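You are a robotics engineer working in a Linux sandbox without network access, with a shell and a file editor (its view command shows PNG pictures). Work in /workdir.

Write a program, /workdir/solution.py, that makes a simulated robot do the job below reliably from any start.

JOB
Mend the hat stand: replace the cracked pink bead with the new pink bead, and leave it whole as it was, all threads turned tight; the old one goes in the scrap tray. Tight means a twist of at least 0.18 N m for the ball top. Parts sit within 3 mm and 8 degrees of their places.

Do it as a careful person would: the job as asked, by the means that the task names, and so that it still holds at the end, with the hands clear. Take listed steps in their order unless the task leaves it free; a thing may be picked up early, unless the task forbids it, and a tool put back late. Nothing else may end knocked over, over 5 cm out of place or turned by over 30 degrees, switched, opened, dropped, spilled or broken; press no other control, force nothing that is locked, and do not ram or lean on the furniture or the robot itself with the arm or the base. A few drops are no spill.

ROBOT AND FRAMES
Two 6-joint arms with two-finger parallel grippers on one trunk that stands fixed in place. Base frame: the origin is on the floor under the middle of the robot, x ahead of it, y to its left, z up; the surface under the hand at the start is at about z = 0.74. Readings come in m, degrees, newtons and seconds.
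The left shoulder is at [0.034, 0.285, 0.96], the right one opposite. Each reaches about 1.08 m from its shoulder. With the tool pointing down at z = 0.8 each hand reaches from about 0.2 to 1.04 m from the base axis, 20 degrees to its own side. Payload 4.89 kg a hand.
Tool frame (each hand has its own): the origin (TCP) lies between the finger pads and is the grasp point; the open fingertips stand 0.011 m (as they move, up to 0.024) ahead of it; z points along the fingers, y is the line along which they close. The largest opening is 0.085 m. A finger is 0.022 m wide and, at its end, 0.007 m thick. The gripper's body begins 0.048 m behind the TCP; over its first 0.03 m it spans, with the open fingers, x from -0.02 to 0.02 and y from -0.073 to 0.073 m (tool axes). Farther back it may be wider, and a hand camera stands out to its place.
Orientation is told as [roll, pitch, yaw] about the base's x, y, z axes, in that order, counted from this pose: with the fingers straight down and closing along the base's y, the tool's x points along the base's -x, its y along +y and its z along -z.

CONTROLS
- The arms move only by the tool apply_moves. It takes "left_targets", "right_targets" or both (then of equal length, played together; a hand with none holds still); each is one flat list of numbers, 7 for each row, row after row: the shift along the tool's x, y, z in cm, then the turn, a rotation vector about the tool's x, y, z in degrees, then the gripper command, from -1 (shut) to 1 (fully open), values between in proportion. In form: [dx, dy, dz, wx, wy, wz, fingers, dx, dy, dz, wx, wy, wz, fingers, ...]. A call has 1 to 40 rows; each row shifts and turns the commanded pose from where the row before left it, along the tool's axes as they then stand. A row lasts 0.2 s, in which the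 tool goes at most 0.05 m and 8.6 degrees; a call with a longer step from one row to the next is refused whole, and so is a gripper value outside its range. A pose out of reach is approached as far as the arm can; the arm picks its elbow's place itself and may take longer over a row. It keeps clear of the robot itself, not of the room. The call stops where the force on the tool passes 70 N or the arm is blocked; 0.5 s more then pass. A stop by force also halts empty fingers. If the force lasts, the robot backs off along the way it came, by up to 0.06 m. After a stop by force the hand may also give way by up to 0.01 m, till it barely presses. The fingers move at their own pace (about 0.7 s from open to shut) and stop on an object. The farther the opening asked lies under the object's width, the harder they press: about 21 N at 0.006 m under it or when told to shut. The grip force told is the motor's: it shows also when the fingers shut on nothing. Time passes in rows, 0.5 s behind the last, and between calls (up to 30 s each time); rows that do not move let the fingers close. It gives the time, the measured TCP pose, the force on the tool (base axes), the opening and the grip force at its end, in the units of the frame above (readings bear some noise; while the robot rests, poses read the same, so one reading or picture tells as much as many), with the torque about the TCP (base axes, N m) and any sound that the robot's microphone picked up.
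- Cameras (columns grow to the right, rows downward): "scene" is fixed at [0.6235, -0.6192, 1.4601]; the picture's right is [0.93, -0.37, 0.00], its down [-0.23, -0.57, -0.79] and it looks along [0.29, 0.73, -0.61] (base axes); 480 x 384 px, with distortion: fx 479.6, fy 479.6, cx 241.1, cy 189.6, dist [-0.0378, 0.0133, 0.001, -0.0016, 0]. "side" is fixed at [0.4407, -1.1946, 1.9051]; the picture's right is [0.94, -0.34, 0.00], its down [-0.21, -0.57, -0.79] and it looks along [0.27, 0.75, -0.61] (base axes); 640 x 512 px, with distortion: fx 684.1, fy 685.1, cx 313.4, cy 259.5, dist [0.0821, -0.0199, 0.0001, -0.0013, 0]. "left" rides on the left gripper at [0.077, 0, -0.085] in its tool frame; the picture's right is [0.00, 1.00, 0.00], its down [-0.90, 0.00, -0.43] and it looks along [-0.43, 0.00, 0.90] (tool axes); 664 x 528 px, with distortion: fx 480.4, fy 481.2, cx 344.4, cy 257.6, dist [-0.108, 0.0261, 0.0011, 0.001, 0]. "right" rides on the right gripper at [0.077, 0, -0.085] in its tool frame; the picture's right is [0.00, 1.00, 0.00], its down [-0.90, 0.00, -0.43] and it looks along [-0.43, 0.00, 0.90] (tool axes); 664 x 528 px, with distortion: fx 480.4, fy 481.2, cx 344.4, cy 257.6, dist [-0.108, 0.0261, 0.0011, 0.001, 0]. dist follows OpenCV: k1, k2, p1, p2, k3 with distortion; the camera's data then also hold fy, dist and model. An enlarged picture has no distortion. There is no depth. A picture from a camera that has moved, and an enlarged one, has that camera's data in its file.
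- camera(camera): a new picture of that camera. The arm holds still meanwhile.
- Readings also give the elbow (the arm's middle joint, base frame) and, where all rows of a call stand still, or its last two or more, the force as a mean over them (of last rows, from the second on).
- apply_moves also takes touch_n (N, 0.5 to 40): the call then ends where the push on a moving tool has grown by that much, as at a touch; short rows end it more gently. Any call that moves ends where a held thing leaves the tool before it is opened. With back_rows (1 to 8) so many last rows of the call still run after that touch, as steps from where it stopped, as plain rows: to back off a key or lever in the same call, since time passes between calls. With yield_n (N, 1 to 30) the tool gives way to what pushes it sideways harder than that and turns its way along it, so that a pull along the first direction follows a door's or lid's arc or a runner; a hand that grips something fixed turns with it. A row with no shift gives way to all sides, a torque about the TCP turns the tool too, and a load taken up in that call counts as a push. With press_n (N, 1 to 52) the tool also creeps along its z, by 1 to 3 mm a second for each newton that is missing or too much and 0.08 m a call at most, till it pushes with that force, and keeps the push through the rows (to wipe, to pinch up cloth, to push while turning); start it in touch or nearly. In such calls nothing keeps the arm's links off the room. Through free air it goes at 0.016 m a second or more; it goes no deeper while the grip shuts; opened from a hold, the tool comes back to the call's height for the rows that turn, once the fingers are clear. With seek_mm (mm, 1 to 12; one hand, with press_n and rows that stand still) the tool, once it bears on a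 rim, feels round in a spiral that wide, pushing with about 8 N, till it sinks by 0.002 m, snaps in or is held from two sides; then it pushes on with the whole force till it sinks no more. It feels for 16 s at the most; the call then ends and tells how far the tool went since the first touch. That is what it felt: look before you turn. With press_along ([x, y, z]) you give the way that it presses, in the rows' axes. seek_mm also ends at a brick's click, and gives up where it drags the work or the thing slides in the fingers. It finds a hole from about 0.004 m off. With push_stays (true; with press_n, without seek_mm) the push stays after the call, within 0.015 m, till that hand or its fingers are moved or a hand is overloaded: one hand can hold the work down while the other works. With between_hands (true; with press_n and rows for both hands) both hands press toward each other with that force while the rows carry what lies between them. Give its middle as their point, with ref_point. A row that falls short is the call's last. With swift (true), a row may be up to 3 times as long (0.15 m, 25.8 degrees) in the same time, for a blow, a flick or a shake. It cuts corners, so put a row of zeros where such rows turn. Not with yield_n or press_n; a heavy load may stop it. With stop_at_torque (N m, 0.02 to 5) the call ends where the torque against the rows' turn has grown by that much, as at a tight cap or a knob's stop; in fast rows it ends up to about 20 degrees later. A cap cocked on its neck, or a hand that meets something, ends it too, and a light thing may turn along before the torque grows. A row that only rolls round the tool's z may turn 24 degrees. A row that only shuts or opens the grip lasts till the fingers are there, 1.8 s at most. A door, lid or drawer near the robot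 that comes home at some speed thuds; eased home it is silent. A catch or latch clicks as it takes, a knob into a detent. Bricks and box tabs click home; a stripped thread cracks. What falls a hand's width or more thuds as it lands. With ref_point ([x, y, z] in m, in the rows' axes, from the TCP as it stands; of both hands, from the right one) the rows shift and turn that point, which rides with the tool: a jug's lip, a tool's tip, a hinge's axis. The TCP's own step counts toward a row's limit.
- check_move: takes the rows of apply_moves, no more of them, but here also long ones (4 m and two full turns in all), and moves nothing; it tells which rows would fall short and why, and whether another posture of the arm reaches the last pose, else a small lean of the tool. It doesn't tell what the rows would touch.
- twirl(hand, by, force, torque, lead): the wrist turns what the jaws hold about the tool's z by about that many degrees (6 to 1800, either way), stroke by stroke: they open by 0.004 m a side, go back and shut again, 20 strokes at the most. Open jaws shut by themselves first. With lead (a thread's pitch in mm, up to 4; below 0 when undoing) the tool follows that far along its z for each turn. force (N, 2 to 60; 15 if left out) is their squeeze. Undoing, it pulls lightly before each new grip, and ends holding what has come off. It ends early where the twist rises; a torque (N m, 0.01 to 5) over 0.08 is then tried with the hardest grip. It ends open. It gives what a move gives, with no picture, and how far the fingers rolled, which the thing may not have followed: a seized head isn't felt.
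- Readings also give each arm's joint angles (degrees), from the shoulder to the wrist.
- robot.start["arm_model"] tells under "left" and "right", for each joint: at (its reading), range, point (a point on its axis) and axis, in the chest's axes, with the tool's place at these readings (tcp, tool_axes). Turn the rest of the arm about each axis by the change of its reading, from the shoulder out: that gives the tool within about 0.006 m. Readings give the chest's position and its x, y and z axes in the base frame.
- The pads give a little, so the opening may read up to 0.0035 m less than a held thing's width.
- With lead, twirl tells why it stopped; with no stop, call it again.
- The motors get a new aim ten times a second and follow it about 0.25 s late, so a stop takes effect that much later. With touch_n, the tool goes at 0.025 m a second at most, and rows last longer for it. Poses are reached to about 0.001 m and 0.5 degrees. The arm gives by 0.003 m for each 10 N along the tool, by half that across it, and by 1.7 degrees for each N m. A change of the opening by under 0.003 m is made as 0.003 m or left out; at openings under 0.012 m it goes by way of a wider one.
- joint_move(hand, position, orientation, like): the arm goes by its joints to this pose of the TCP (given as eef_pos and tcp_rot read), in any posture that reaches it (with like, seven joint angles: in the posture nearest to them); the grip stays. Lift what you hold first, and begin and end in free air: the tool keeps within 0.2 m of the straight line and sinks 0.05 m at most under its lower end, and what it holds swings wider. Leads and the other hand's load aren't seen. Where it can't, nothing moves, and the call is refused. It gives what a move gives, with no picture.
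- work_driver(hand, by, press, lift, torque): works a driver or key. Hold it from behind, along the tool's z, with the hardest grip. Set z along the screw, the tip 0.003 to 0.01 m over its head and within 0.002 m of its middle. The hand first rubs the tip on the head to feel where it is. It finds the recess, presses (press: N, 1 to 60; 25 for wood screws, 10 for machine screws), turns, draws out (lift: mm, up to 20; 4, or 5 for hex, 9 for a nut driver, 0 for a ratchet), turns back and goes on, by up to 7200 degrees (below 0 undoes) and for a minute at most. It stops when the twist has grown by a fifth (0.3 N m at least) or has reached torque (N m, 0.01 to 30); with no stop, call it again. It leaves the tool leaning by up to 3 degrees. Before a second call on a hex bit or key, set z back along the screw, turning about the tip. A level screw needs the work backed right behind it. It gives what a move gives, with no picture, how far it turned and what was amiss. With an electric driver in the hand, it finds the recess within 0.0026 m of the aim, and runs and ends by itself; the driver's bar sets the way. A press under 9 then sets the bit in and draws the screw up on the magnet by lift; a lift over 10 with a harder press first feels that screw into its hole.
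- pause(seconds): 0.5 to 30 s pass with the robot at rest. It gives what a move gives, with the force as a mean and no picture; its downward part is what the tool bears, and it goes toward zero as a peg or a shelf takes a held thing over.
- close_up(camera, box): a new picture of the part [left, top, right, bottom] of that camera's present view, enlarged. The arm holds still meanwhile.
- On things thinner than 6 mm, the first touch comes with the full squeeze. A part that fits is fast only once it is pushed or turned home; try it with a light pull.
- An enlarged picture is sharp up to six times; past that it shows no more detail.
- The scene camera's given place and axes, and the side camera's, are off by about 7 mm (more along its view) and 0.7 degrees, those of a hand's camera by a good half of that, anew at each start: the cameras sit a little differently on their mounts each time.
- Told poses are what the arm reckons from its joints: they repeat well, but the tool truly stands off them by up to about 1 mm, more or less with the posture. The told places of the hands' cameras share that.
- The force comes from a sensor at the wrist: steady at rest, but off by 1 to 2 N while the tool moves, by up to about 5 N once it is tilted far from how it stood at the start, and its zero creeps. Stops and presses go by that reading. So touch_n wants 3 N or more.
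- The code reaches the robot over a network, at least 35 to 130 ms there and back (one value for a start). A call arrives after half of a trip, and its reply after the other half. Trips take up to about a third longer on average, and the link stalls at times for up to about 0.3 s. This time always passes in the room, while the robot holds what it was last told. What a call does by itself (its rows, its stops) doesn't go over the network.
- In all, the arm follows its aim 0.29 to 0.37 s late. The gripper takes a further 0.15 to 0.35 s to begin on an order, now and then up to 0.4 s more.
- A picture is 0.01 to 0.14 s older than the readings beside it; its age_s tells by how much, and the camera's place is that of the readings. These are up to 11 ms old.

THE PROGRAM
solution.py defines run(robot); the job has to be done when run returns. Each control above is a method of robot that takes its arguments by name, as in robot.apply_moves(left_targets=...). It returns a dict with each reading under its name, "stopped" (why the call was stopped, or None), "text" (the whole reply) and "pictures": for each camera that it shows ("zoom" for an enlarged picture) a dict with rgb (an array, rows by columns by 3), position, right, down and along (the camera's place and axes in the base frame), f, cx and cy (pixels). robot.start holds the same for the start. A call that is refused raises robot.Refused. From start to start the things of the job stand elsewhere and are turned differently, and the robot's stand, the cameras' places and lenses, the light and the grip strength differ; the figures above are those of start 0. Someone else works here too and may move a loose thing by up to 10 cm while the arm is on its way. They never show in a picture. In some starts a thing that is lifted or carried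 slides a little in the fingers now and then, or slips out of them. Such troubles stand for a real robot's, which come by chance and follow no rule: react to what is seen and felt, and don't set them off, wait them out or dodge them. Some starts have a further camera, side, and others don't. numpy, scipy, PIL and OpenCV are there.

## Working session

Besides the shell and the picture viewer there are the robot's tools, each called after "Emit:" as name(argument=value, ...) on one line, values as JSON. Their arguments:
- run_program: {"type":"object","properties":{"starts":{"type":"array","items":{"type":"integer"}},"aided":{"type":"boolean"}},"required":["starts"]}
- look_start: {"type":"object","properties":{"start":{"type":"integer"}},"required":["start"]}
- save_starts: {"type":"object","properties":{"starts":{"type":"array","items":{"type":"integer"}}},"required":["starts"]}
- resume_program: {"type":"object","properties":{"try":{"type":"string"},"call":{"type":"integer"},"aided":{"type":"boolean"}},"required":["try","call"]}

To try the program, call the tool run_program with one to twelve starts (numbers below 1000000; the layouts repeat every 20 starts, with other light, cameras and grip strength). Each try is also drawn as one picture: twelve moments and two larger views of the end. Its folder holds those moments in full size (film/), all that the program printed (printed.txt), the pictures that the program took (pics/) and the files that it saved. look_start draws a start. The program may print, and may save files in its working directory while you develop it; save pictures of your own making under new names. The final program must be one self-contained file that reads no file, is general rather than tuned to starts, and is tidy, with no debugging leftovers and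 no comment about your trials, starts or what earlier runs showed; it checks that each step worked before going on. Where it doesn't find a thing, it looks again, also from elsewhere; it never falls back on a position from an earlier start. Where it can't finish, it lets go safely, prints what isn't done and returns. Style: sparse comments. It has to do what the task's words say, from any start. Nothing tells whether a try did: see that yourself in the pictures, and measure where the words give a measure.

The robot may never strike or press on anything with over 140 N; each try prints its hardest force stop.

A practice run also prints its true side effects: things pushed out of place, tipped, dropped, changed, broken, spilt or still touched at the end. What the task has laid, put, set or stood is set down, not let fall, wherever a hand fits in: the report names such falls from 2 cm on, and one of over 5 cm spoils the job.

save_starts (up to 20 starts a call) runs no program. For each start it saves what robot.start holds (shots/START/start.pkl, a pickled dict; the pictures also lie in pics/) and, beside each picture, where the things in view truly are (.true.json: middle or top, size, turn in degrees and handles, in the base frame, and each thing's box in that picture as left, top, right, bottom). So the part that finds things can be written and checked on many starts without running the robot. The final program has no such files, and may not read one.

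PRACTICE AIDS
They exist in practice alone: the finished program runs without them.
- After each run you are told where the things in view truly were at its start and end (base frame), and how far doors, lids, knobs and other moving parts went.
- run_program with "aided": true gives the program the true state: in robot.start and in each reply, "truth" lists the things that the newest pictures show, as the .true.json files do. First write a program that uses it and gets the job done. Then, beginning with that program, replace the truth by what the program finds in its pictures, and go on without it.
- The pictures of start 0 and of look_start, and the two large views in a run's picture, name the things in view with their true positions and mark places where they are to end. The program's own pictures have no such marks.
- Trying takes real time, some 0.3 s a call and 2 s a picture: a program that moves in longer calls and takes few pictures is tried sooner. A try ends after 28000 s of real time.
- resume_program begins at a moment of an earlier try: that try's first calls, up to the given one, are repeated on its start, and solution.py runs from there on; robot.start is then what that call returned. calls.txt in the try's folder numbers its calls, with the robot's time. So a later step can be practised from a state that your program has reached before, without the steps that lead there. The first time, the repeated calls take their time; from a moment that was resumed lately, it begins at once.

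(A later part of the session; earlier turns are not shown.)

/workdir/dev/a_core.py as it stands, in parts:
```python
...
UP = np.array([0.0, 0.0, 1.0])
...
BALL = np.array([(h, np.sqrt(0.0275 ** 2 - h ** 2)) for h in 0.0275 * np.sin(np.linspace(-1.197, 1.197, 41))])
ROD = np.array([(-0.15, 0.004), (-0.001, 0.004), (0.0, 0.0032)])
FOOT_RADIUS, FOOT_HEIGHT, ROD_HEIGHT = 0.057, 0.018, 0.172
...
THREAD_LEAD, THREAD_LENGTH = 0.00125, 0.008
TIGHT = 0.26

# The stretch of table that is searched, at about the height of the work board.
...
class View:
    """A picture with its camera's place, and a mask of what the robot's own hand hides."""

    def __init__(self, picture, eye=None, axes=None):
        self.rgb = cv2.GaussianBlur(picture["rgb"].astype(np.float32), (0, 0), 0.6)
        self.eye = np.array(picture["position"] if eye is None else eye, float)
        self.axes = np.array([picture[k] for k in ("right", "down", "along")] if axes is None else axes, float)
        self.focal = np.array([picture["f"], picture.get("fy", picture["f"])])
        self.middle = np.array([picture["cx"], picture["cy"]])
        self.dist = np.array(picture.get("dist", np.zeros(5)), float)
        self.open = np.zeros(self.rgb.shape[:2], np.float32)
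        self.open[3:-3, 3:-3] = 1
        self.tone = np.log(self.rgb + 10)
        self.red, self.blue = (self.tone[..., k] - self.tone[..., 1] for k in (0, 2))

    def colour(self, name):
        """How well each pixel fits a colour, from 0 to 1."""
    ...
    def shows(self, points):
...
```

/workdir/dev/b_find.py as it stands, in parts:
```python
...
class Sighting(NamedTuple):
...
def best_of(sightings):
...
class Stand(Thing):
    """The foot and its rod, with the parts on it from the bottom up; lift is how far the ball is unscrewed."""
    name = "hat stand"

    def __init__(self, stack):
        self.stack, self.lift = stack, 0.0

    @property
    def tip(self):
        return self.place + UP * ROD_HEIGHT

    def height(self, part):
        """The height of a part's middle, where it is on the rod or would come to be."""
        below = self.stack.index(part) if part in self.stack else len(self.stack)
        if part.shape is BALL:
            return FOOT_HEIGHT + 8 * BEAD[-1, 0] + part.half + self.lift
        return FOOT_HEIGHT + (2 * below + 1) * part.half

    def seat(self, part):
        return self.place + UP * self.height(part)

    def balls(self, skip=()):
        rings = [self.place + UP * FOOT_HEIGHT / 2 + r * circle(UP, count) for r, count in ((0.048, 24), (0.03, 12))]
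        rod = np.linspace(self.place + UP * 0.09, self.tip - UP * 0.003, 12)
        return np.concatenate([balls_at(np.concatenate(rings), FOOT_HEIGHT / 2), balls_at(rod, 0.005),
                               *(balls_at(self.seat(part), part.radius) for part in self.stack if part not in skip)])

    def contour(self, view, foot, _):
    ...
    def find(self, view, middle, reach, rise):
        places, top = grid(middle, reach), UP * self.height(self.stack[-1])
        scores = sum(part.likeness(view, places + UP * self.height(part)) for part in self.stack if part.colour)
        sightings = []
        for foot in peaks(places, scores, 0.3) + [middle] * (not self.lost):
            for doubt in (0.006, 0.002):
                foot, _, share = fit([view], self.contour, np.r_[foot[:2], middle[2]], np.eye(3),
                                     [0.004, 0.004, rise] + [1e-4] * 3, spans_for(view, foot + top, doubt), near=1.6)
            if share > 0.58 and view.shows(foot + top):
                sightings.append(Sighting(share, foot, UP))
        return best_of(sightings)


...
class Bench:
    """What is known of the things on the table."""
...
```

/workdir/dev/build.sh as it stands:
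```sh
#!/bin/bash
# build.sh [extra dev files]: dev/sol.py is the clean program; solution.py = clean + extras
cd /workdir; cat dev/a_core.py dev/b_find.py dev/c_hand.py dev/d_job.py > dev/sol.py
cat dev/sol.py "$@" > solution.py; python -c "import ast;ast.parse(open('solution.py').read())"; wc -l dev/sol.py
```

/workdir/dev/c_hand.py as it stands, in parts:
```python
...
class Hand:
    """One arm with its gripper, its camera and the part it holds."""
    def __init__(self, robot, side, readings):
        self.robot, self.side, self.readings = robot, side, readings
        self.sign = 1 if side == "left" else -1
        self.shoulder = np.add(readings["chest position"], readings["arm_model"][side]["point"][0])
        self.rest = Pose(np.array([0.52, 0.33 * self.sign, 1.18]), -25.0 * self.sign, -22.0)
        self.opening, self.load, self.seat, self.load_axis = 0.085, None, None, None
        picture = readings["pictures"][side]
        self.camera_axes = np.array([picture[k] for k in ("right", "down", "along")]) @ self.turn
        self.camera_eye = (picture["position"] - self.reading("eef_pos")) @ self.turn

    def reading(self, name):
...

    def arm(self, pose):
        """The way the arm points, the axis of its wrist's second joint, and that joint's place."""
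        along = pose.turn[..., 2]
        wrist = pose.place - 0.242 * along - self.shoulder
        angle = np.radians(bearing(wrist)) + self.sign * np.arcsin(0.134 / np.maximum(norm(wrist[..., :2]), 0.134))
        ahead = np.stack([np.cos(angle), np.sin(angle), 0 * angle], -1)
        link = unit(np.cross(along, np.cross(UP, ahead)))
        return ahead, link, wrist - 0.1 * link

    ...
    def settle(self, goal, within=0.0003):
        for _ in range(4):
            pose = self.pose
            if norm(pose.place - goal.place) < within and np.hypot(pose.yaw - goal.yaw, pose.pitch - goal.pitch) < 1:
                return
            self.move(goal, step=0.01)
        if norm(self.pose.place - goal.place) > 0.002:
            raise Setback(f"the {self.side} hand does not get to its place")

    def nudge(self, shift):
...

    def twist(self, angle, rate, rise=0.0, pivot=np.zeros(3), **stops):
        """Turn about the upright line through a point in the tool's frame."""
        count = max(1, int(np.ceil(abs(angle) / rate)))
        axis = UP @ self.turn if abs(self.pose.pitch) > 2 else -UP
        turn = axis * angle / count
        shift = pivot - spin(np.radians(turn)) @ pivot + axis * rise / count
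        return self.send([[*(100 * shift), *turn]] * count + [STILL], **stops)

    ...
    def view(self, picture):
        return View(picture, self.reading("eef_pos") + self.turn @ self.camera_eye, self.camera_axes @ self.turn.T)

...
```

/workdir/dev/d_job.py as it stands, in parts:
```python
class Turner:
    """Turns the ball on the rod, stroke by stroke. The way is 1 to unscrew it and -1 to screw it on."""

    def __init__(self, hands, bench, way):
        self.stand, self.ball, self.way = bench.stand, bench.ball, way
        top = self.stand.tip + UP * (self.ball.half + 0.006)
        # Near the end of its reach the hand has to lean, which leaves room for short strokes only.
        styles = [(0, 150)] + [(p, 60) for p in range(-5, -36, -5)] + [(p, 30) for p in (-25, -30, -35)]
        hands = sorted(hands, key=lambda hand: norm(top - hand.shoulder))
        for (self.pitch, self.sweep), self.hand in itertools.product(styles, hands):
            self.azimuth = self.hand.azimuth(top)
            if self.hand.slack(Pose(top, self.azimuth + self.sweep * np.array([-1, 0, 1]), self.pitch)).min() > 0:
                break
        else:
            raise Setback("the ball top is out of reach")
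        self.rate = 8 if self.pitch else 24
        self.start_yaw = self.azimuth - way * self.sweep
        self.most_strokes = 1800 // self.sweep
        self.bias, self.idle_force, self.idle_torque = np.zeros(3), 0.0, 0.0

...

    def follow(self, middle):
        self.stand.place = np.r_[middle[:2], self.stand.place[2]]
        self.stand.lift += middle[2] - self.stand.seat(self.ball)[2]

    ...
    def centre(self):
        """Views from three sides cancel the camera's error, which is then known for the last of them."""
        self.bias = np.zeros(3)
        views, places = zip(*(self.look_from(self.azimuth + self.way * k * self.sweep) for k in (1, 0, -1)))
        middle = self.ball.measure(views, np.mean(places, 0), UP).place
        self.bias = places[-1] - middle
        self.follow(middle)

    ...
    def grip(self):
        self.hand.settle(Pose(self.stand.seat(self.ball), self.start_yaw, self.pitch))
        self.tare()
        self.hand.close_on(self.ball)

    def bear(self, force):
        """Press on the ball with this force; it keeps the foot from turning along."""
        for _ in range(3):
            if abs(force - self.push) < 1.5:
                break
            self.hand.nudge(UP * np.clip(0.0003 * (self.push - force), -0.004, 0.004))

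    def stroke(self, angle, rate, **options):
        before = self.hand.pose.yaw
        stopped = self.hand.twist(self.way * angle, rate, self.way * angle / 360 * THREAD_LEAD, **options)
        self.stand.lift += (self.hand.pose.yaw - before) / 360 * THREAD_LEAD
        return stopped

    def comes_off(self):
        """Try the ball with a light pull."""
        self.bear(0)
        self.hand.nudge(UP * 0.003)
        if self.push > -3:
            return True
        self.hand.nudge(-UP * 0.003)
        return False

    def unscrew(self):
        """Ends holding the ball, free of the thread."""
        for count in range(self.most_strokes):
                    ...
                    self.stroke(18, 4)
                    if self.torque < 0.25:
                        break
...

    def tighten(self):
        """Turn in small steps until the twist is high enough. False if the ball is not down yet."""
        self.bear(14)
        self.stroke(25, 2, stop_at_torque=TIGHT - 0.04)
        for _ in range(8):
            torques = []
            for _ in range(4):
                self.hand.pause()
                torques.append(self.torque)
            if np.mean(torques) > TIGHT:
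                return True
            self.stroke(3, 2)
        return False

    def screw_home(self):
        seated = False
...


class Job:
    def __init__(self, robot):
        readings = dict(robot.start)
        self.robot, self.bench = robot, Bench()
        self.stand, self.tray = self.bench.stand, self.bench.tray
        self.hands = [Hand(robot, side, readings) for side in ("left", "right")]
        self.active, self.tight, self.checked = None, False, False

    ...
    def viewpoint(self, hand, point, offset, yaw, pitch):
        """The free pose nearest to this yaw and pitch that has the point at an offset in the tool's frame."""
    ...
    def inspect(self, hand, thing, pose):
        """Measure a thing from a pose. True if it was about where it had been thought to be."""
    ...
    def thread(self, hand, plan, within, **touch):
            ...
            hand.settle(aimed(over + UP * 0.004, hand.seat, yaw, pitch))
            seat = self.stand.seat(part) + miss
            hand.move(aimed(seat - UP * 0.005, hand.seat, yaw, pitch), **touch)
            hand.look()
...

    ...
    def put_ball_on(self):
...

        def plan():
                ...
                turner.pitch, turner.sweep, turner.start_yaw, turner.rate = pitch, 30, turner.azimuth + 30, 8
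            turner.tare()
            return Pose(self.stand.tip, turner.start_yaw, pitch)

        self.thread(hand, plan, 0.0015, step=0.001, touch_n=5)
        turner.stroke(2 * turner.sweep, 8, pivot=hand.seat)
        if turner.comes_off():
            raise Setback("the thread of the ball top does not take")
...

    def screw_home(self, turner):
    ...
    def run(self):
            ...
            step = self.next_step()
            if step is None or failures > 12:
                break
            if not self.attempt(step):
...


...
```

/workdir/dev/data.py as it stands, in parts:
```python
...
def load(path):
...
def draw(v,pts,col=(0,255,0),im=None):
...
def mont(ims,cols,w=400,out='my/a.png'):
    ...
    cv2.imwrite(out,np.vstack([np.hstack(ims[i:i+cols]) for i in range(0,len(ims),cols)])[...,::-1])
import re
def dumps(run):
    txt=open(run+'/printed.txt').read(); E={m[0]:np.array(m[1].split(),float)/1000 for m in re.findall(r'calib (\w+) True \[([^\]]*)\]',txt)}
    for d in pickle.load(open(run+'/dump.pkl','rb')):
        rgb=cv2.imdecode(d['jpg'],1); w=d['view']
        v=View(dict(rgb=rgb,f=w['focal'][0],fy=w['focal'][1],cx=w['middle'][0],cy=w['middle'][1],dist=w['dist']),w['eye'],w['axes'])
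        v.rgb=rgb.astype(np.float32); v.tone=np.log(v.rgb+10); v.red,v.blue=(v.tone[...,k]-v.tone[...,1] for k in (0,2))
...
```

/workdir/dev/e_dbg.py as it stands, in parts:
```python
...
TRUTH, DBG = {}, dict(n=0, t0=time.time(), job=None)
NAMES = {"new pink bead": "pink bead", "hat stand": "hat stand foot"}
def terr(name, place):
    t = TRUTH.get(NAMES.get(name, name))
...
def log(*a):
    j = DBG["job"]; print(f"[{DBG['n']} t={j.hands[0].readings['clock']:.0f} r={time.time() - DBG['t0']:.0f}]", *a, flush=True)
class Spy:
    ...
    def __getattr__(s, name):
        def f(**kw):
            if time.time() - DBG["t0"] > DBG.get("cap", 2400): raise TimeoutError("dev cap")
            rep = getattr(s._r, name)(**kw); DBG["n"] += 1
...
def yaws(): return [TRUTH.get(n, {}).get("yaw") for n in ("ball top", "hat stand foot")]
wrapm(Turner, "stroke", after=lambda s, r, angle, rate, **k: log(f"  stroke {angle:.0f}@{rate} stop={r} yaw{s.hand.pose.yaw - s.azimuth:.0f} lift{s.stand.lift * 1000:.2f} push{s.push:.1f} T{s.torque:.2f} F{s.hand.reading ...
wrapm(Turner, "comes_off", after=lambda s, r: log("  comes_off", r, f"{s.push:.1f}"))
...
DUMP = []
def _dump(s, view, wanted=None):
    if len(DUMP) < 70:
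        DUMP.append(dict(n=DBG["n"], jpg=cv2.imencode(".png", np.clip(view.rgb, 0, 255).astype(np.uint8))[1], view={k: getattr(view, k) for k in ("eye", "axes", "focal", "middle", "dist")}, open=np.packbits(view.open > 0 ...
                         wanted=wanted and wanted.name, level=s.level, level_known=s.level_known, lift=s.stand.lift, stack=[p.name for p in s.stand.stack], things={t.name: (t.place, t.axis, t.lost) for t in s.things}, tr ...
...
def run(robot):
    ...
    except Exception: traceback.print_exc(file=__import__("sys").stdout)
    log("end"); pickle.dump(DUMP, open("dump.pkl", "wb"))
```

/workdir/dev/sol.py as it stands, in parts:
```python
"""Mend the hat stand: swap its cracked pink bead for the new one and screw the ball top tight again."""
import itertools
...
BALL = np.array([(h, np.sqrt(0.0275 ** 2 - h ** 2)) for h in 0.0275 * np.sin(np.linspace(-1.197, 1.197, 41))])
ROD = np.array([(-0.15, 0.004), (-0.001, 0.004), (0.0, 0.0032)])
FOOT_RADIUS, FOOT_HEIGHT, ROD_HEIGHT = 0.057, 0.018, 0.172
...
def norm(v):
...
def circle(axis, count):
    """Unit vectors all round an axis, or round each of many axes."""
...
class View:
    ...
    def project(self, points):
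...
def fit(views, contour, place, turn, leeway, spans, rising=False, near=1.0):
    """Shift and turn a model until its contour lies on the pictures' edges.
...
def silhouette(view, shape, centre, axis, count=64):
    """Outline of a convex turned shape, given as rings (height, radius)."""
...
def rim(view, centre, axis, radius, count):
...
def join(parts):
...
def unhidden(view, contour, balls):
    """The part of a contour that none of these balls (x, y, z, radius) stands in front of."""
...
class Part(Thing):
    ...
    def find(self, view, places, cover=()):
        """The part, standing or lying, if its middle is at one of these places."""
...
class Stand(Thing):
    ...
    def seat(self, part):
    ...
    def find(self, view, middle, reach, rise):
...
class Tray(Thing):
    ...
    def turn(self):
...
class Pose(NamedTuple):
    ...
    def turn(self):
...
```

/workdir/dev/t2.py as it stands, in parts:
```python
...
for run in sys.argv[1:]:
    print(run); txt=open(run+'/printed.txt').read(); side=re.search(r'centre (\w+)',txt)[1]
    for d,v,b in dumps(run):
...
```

View /workdir/my/a.png

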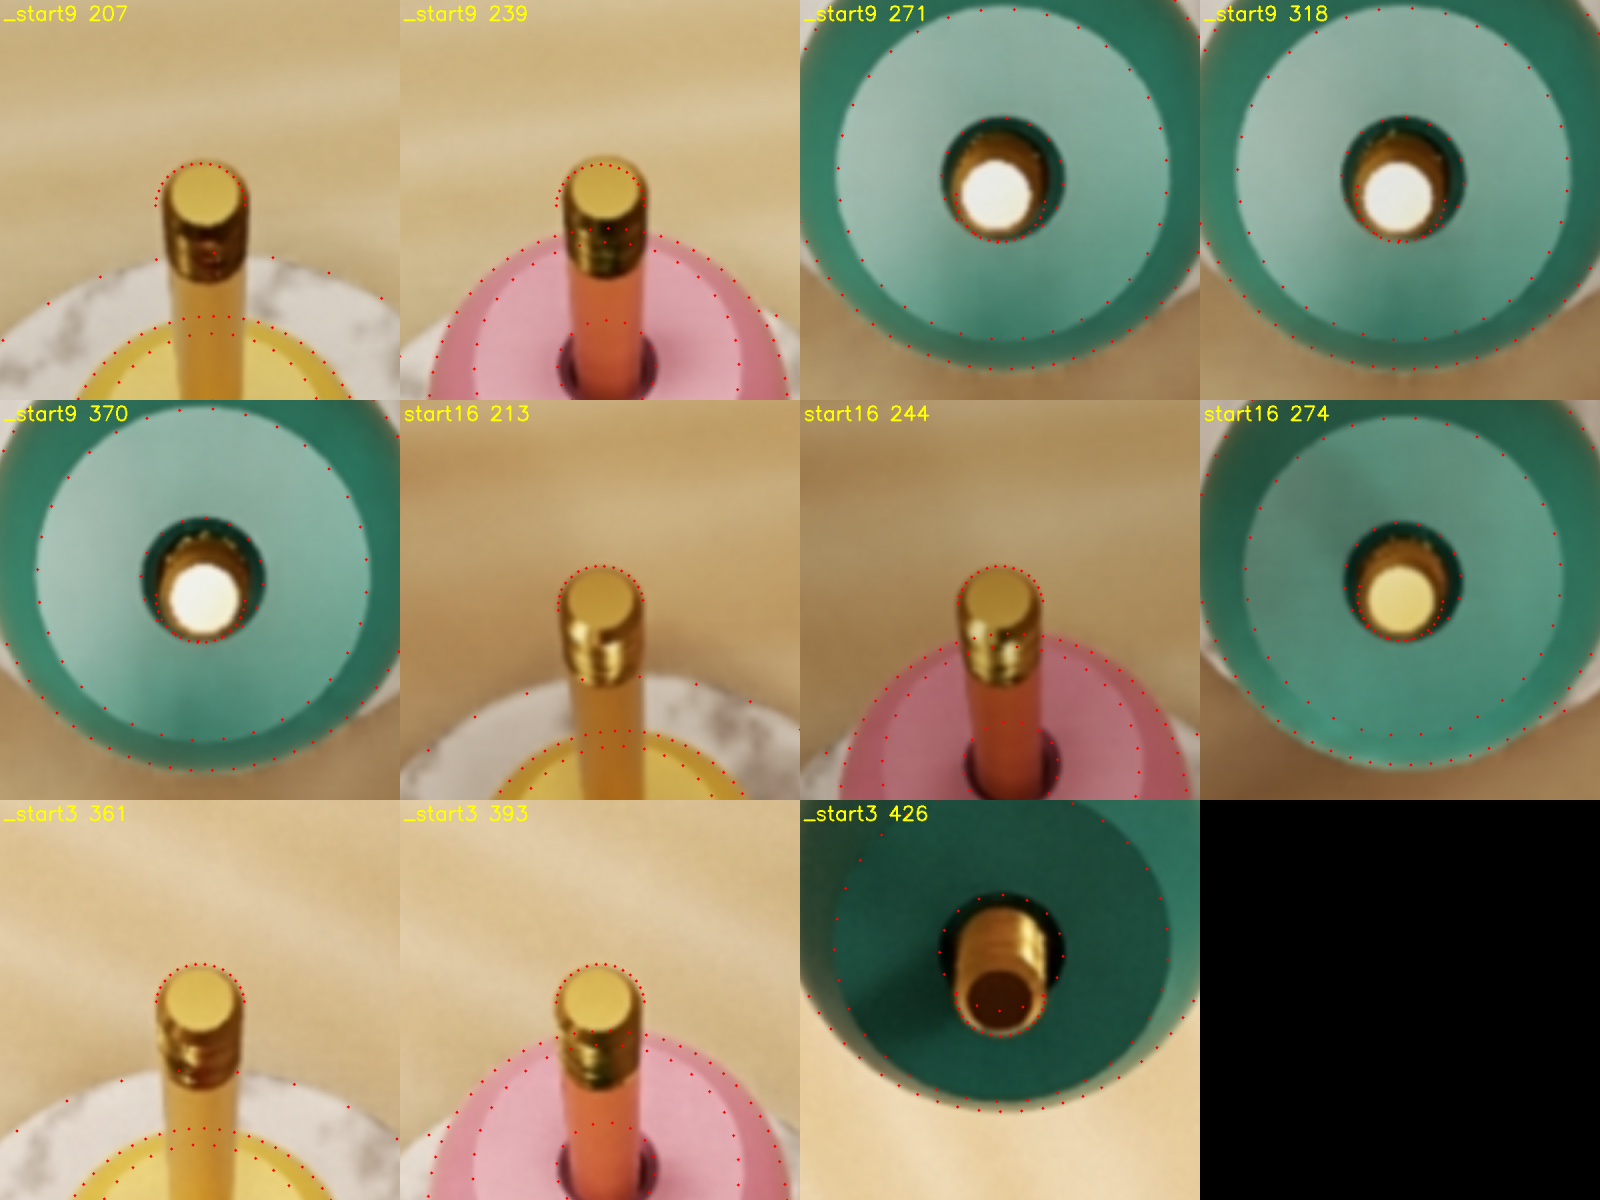

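```bash
cd /workdir && cat > dev/t3.py <<'E'
from data import *
ims=[]
for run in sys.argv[1:]:
    txt=open(run+'/printed.txt').read(); print(run,[l[l.find('centre'):][:50] for l in txt.split('\n') if 'centre' in l][:2])
    for d,v,b in dumps(run):
        if d['wanted']!='hat stand' or d['n']>450: continue
        st=b.stand; r=b.find(v,st)
        if not r or st.stack[-1].shape is BALL: continue
        st.place=r.place; side=min(d['E'],key=lambda s:abs(((st.tip-(v.eye-d['R']@d['E'][s]))@d['R'])[1])); side=re.search(r'centre (\w+)',txt)[1]; tcp=v.eye-d['R']@d['E'][side]
        off=(st.tip-tcp)@d['R']
        if abs(off[0]-0.05)>0.012: continue
        balls=[np.r_[st.seat(p),p.radius] for p in st.stack]
        def mk(foot,sil=True):
            def contour(view,place,turn):
                tip=place+turn@(st.tip-tcp); ax=turn[:,2]
                cs=[rim(view,tip,ax,0.0032,32)]
                if sil: 
                    p,n=silhouette(view,ROD,tip,ax,48); k=norm(p-tip)<0.01; cs.append((p[k],n[k]))
                if foot: cs.append(unhidden(view,rim(view,tip-ax*(ROD_HEIGHT-FOOT_HEIGHT+0.0015),ax,FOOT_RADIUS,48),balls))
                return join(cs)
            return contour
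        out=[]
        for foot,sil,tl in ((0,0,1e-4),(0,1,1e-4),(1,1,0.01)):
            c=mk(foot,sil)
            p,T,s=fit([v],c,tcp,np.eye(3),[0.002,0.002,0.0002,tl,tl,1e-4],(5,3,2,2),near=1.0)
            tip=st.tip+T.T@(p-tcp)
            out.append(f"{tip[:2]*1000} s{s:.2f}"+(f" rot{(d['R'].T@Rotation.from_matrix(T).as_rotvec(degrees=True))[:2]}" if foot else ''))
        print(d['n'],len(st.stack),'plain',r.place[:2]*1000,*out,d['truth'].get('hat stand foot',{}).get('centre')[:2])
        u=v.project(st.tip); S=5; W=30
        M=np.array([[S,0,-S*u[0]+W*S],[0,S,-S*u[1]+W*S]]); im=cv2.warpAffine(v.rgb,M,(2*W*S,2*W*S),flags=cv2.INTER_CUBIC).clip(0,255).astype(np.uint8)
        for q in v.project(c(v,p,T)[0]): cv2.circle(im,tuple(np.round(M@[*q,1]).astype(int)),1,(255,0,0),-1)
        cv2.putText(im,f"{run[-7:]} {d['n']}",(5,20),0,0.6,(255,255,0),1); ims.append(im)
        if d['n'] in (271,207,426): ims.append(draw(v,c(v,p,T)[0],(255,0,0))[:,68:596])
mont(ims[:20],5,300)
E
python dev/t3.py runs/009_start9 runs/009_start16 runs/009_start3 runs/009_start1
```

```text
runs/009_start9 ['centre left 0 150 [818.4  35.3 935.6] bias [ 0.1 -', 'centre left 0 150 [816.6  36.1 942.1] bias [-0. -0']
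207 2 plain [817.45  35.7 ] [818.25  35.15] s0.81 [818.15  35.16] s0.86 [818.45  35.  ] s0.85 rot[ 0.26 -0.42] [0.818, 0.035]
239 3 plain [816.59  35.89] [817.91  35.28] s0.78 [817.81  35.32] s0.86 [818.23  35.11] s0.86 rot[ 0.29 -0.5 ] [0.818, 0.035]
271 4 plain [816.5   36.06] [817.06  36.02] s1.00 [817.11  35.9 ] s0.57 [817.16  35.51] s0.67 rot[ 0.22 -0.37] [0.818, 0.035]
318 4 plain [816.15  35.99] [816.46  35.96] s1.00 [816.56  35.83] s0.57 [816.62  35.42] s0.66 rot[ 0.22 -0.41] [0.817, 0.035]
370 4 plain [816.17  36.28] [816.02  36.01] s1.00 [816.88  36.02] s0.45 [817.18  35.65] s0.57 rot[ 0.02 -0.55] [0.816, 0.035]
runs/009_start16 ['centre left 0 150 [908.3 192.7 935.2] bias [0.1 0.', 'centre left 0 150 [907.7 194.3 941.7] bias [ 0.1 -']
213 2 plain [907.99 194.09] [908.29 193.89] s0.81 [908.21 193.99] s0.88 [908.13 193.93] s0.83 rot[0.16 0.04] [0.908, 0.193]
244 3 plain [907.72 193.9 ] [908.17 193.89] s0.75 [908.07 194.  ] s0.84 [908.03 193.94] s0.80 rot[0.15 0.01] [0.908, 0.193]
274 4 plain [907.54 194.44] [907.48 194.4 ] s1.00 [907.59 194.33] s0.56 [907.62 194.11] s0.62 rot[ 0.14 -0.18] [0.908, 0.193]
runs/009_start3 ['centre right -10 60 [ 897.6 -106.3  937.1] bias [-', 'centre right -10 60 [ 896.5 -107.7  944.2] bias [ ']
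361 2 plain [ 897.34 -107.16] [ 897.6  -106.94] s0.78 [ 897.54 -107.01] s0.86 [ 897.49 -107.04] s0.87 rot[0.01 0.03] [0.897, -0.106]
393 3 plain [ 897.4 -107.1] [ 897.56 -106.73] s0.78 [ 897.48 -106.8 ] s0.84 [ 897.53 -106.79] s0.86 rot[ 0.01 -0.07] [0.897, -0.106]
426 4 plain [ 897.48 -106.75] [ 898.   -106.88] s0.62 [ 897.23 -107.33] s0.60 [ 897.2  -107.46] s0.61 rot[-0.03 -0.16] [0.897, -0.106]
runs/009_start1 ['centre left 0 150 [871.3 159.1 935.7] bias [0.2 0.', 'centre left 0 150 [871.  158.9 942.1] bias [ 0.  -']
218 2 plain [870.61 158.27] [871.17 157.89] s0.84 [871.09 157.94] s0.88 [871.22 157.76] s0.83 rot[ 0.28 -0.23] [0.871, 0.158]
251 3 plain [870.47 158.67] [871.16 157.99] s0.78 [871.09 158.14] s0.86 [871.22 157.96] s0.82 rot[ 0.28 -0.24] [0.871, 0.158]
282 4 plain [870.7  158.69] [870.38 158.44] s1.00 [871.18 158.02] s0.48 [870.64 157.87] s0.61 rot[ 0.2  -0.33] [0.871, 0.158]
```

View /workdir/my/a.png

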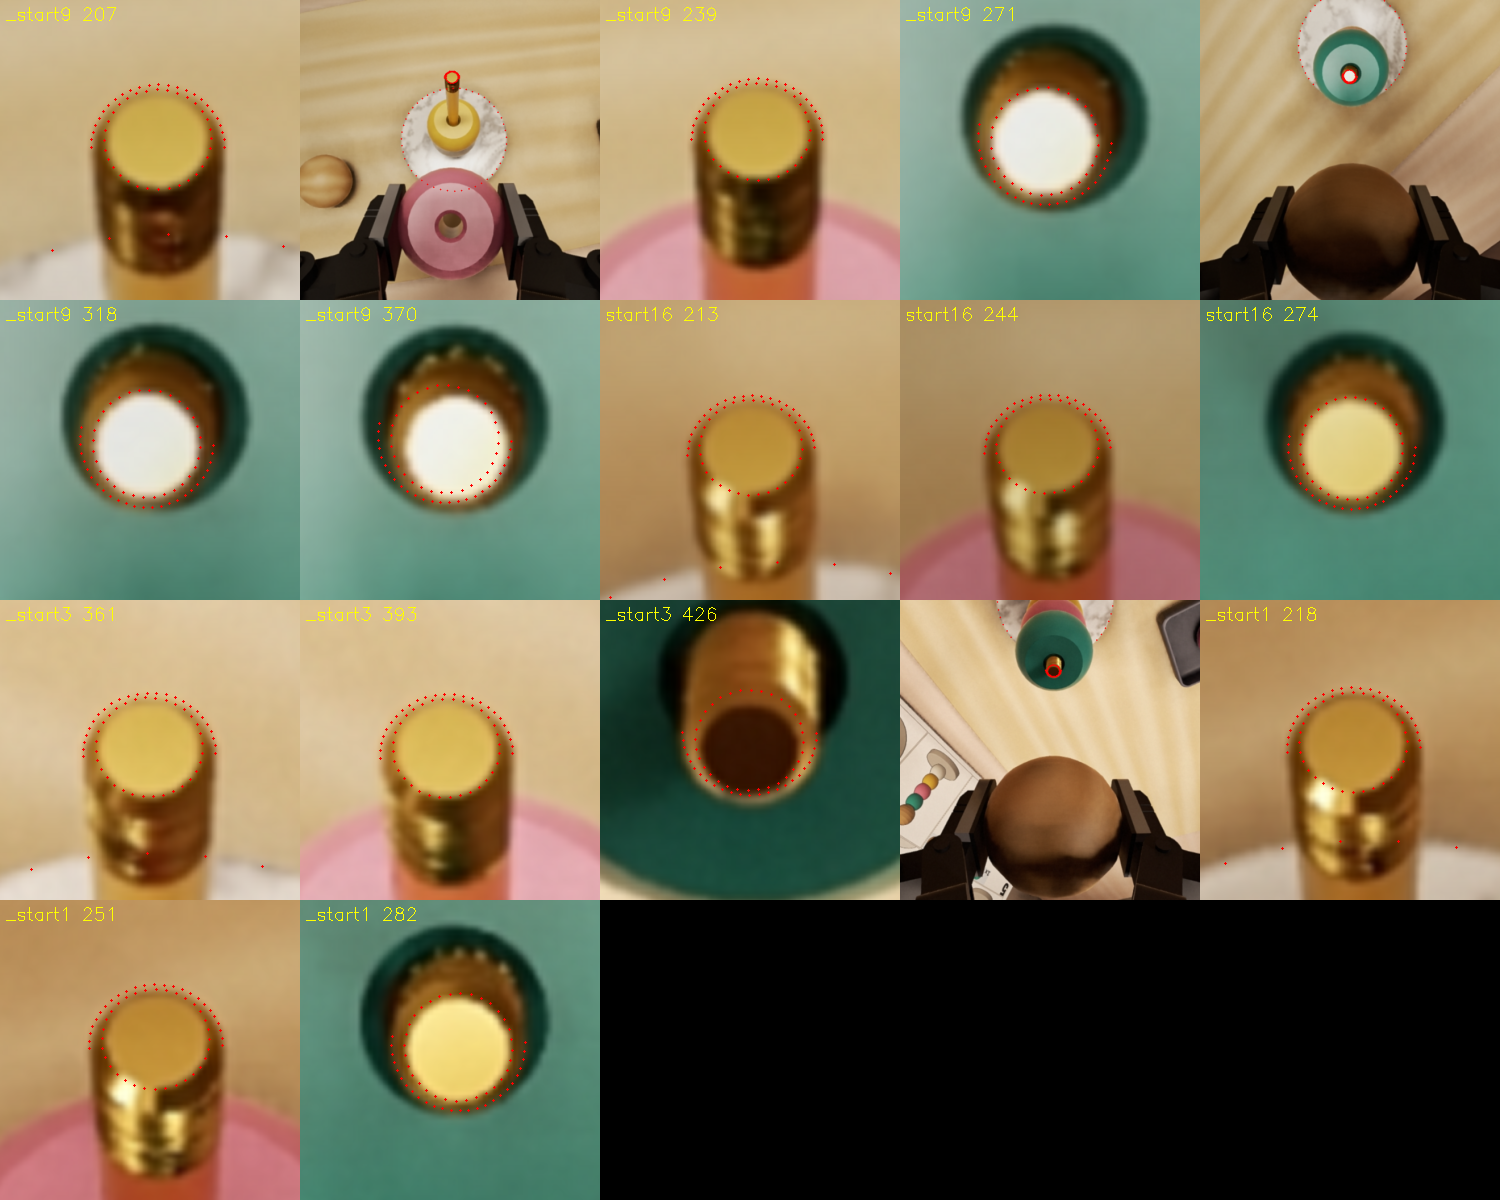

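```bash
cd /workdir && cp -r dev dev_bak1 && python - <<'E'
import re
def sub(f,a,b):
    s=open(f).read(); assert s.count(a)==1,(f,a,s.count(a)); open(f,'w').write(s.replace(a,b))
A,B,C,D='dev/a_core.py','dev/b_find.py','dev/c_hand.py','dev/d_job.py'
sub(A,"(0.0, 0.0032)])","(0.0, 0.003)])")
sub(A,"TIGHT = 0.26\n","TIGHT = 0.22\nMOST_SETBACKS, MOST_SECONDS = 12, 2400\n")
sub(A,'''    """A picture with its camera's place, and a mask of what the robot's own hand hides."""

    def __init__(self, picture, eye=None, axes=None):
''','''    """A picture with its camera's place, and a mask of what the robot's own hand hides.

    A hand's camera is calibrated on the fingers, so what error it has left is a lean about the tcp.
    """

    def __init__(self, picture, eye=None, axes=None, tcp=None):
        self.tcp = tcp
''')
sub(C,'''        return View(picture, self.reading("eef_pos") + self.turn @ self.camera_eye, self.camera_axes @ self.turn.T)''',
'''        tcp = self.reading("eef_pos")
        return View(picture, tcp + self.turn @ self.camera_eye, self.camera_axes @ self.turn.T, tcp)''')
sub(B,'''                sightings.append(Sighting(share, foot, UP))
        return best_of(sightings)
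''','''                sightings.append(Sighting(share, self.pinpoint(view, foot), UP))
        return best_of(sightings)

    def pinpoint(self, view, foot):
        """Beads sit loosely, so a near view goes by the rod's flat end; the foot's rim tells the camera's lean."""
        tip = foot + UP * ROD_HEIGHT
        if self.stack[-1].shape is BALL or norm(tip - view.eye) > 0.18 or not view.shows(tip):
            return foot
        beads = [np.r_[foot + UP * self.height(part), part.radius] for part in self.stack]

        def contour(view, place, turn):
            end, axis = place + turn @ (tip - view.tcp), turn[:, 2]
            edge = rim(view, end - axis * (ROD_HEIGHT - FOOT_HEIGHT + 0.0015), axis, FOOT_RADIUS, 48)
            return join([rim(view, end, axis, ROD[-1, 1], 32), unhidden(view, edge, beads)])

        place, turn, share = fit([view], contour, view.tcp, np.eye(3), [0.002, 0.002, 0.0002, 0.01, 0.01, 1e-4],
                                 (5, 3, 2, 2))
        return foot + (place - view.tcp) @ turn * [1, 1, 0] if share > 0.65 else foot
''')
# force handling moves to the hand
sub(C,'''        self.opening, self.load, self.seat, self.load_axis = 0.085, None, None, None
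''','''        self.opening, self.load, self.seat, self.load_axis = 0.085, None, None, None
        self.idle_force, self.idle_torque = 0.0, 0.0
''')
sub(C,'''    def arm(self, pose):
''','''    @property
    def push(self):
        return self.reading("force")[2] - self.idle_force

    @property
    def torque(self):
        return abs(self.reading("torque")[2] - self.idle_torque)

    def tare(self):
        self.idle_force, self.idle_torque = self.reading("force")[2], self.reading("torque")[2]

    def arm(self, pose):
''')
sub(C,'''    def twist(self, angle''','''    def bear(self, force):
        """Press down on what is gripped with this force."""
        for _ in range(4):
            if abs(force - self.push) < 1.5:
                break
            self.nudge(UP * np.clip(0.00045 * (self.push - force), -0.004, 0.004))

    def twist(self, angle''')
s=open(D).read()
a=s.index("        self.bias, self.idle_force"); b=s.index("    def follow(")
s=s[:a]+"        self.bias = np.zeros(3)\n\n"+s[b:]
a=s.index("    def bear("); b=s.index("    def stroke(")
s=s[:a]+s[b:]
a=s.index("    def tighten("); b=s.index("    def screw_home(self):")
s=s[:a]+'''    def tighten(self):
        """Turn in small steps until the twist is high enough. False if the ball is not down yet."""
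        before = 0.0
        for force in range(10, 20):
            self.hand.bear(force)
            self.stroke(4, 2)
            if min(before, self.hand.torque) > TIGHT:
                return True
            before = self.hand.torque
        return False

'''+s[b:]
s=s.replace("self.bear(","self.hand.bear(").replace("self.push","self.hand.push").replace("self.torque","self.hand.torque").replace("self.tare()","self.hand.tare()")
open(D,'w').write(s)
sub(D,'''    """Turns the ball on the rod, stroke by stroke. The way is 1 to unscrew it and -1 to screw it on."""
''','''    """Turns the ball on the rod, stroke by stroke. The way is 1 to unscrew it and -1 to screw it on.

    The hand presses down as it turns, which keeps the loose foot from turning along.
    """
''')
sub(D,"            turner.tare()\n","")
sub(D,'''            seat = self.stand.seat(part) + miss
''','''            hand.tare()
            seat = self.stand.seat(part) + miss
''')
sub(D,'''        turner.stroke(2 * turner.sweep, 8, pivot=hand.seat)
''','''        hand.bear(5)
        turner.stroke(2 * turner.sweep, 8, pivot=hand.seat)
''')
sub(D,'''        for _ in range(4):
            grip = plan()
            if self.inspect(hand, self.stand, self.viewpoint(hand, self.stand.tip, (0.05, 0, 0.06), *grip[1:])):
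''','''        offset = hand.seat + ((0.03, 0, 0.042) if hand.load.shape is BALL else (0.05, 0, 0.052))
        for _ in range(4):
            grip = plan()
            if self.inspect(hand, self.stand, self.viewpoint(hand, self.stand.tip, offset, *grip[1:])):
''')
sub(D,"            if step is None or failures > 12:\n","            if step is None or failures > MOST_SETBACKS or self.readings[\"clock\"] > MOST_SECONDS:\n")
sub(D,'''        readings = dict(robot.start)
        self.robot, self.bench = robot, Bench()
''','''        self.robot, self.readings, self.bench = robot, dict(robot.start), Bench()
''')
sub(D,"Hand(robot, side, readings)","Hand(robot, side, self.readings)")
E='dev/e_dbg.py'
sub(E,'''*a, flush=True)''','''*a, flush=True, file=LOG)''')
sub(E,'''def terr(''','''LOG = open("log.txt", "w")
_print = print
def print(*a, **k):
    if "file" not in k: log(*a); _print(f"[{DBG['n']}]", *a)
    else: _print(*a, **k)
def terr(''')
s=open(E).read().replace("s.push","s.hand.push").replace("s.torque","s.hand.torque").replace('''log("end");''','''print("end", round(job.readings["clock"]), "tight T", DBG.get("T"));''')
s=s.replace('''log("  tighten", r, f"T{s.hand.torque:.2f}"))''','''(log("  tighten", r, f"T{s.hand.torque:.2f}"), DBG.update(T=round(s.hand.torque, 2))))''')
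s=s.replace('''if len(DUMP) < 70:''','''if len(DUMP) < 120:''').replace('''view={k: getattr(view, k) for k in ("eye",''','''view={k: getattr(view, k) for k in ("tcp", "eye",''').replace('DBG.get("cap", 2400)','DBG.get("cap", 3600)')
open(E,'w').write(s)
s=open('dev/data.py').read().replace("txt=open(run+'/printed.txt').read();","txt=logof(run);").replace("import re\n","import re,os\ndef logof(run): return open(run+('/log.txt' if os.path.exists(run+'/log.txt') else '/printed.txt')).read()\n").replace("w['eye'],w['axes'])","w['eye'],w['axes'],w.get('tcp'))")
open('dev/data.py','w').write(s)
E
dev/build.sh dev/e_dbg.py
cat > dev/t3.py <<'E'
from data import *
for run in sys.argv[1:]:
    txt=logof(run); print(run,[l[l.find('centre'):][:50] for l in txt.split('\n') if 'centre' in l][:2])
    for d,v,b in dumps(run):
        if d['wanted']!='hat stand' or d['n']>450: continue
        side=re.search(r'centre (\w+)',txt)[1]; v.tcp=v.eye-d['R']@d['E'][side]
        st=b.stand; r=b.find(v,st)
        if not r or st.stack[-1].shape is BALL: continue
        print(d['n'],len(st.stack),r.place[:2]*1000,round(norm(r.place+UP*ROD_HEIGHT-v.eye),3),d['truth'].get('hat stand foot',{}).get('centre')[:2])
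E
python dev/t3.py runs/009_start9 runs/009_start3 runs/009_start1
```

```text
1452 dev/sol.py
runs/009_start9 ['centre left 0 150 [818.4  35.3 935.6] bias [ 0.1 -', 'centre left 0 150 [816.6  36.1 942.1] bias [-0. -0']
138 4 [818.26  35.22] 0.16 [0.818, 0.035]
166 3 [818.03  35.24] 0.127 [0.818, 0.035]
207 2 [818.26  35.05] 0.146 [0.818, 0.035]
221 3 [817.76  35.02] 0.127 [0.818, 0.035]
239 3 [818.05  35.1 ] 0.149 [0.818, 0.035]
252 4 [817.69  35.19] 0.162 [0.818, 0.035]
271 4 [817.1   35.65] 0.147 [0.818, 0.035]
318 4 [816.52  35.54] 0.146 [0.817, 0.035]
370 4 [816.03  35.55] 0.146 [0.816, 0.035]
runs/009_start3 ['centre right -10 60 [ 897.6 -106.3  937.1] bias [-', 'centre right -10 60 [ 896.5 -107.7  944.2] bias [ ']
285 4 [ 897.1  -107.13] 0.161 [0.897, -0.106]
313 3 [ 897.19 -107.29] 0.128 [0.897, -0.106]
361 2 [ 897.28 -107.12] 0.148 [0.897, -0.106]
376 3 [ 896.92 -107.11] 0.128 [0.897, -0.106]
393 3 [ 897.3  -106.88] 0.148 [0.897, -0.106]
408 4 [ 897.2  -107.28] 0.163 [0.897, -0.106]
426 4 [ 897.49 -106.8 ] 0.147 [0.897, -0.106]
runs/009_start1 ['centre left 0 150 [871.3 159.1 935.7] bias [0.2 0.', 'centre left 0 150 [871.  158.9 942.1] bias [ 0.  -']
156 4 [870.93 158.08] 0.16 [0.871, 0.158]
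181 3 [870.7  158.14] 0.126 [0.871, 0.158]
218 2 [871.05 157.8 ] 0.147 [0.871, 0.158]
233 3 [870.96 158.06] 0.128 [0.871, 0.158]
251 3 [871.1  157.89] 0.147 [0.871, 0.158]
266 4 [870.95 158.  ] 0.162 [0.871, 0.158]
282 4 [870.47 158.05] 0.146 [0.871, 0.158]
```

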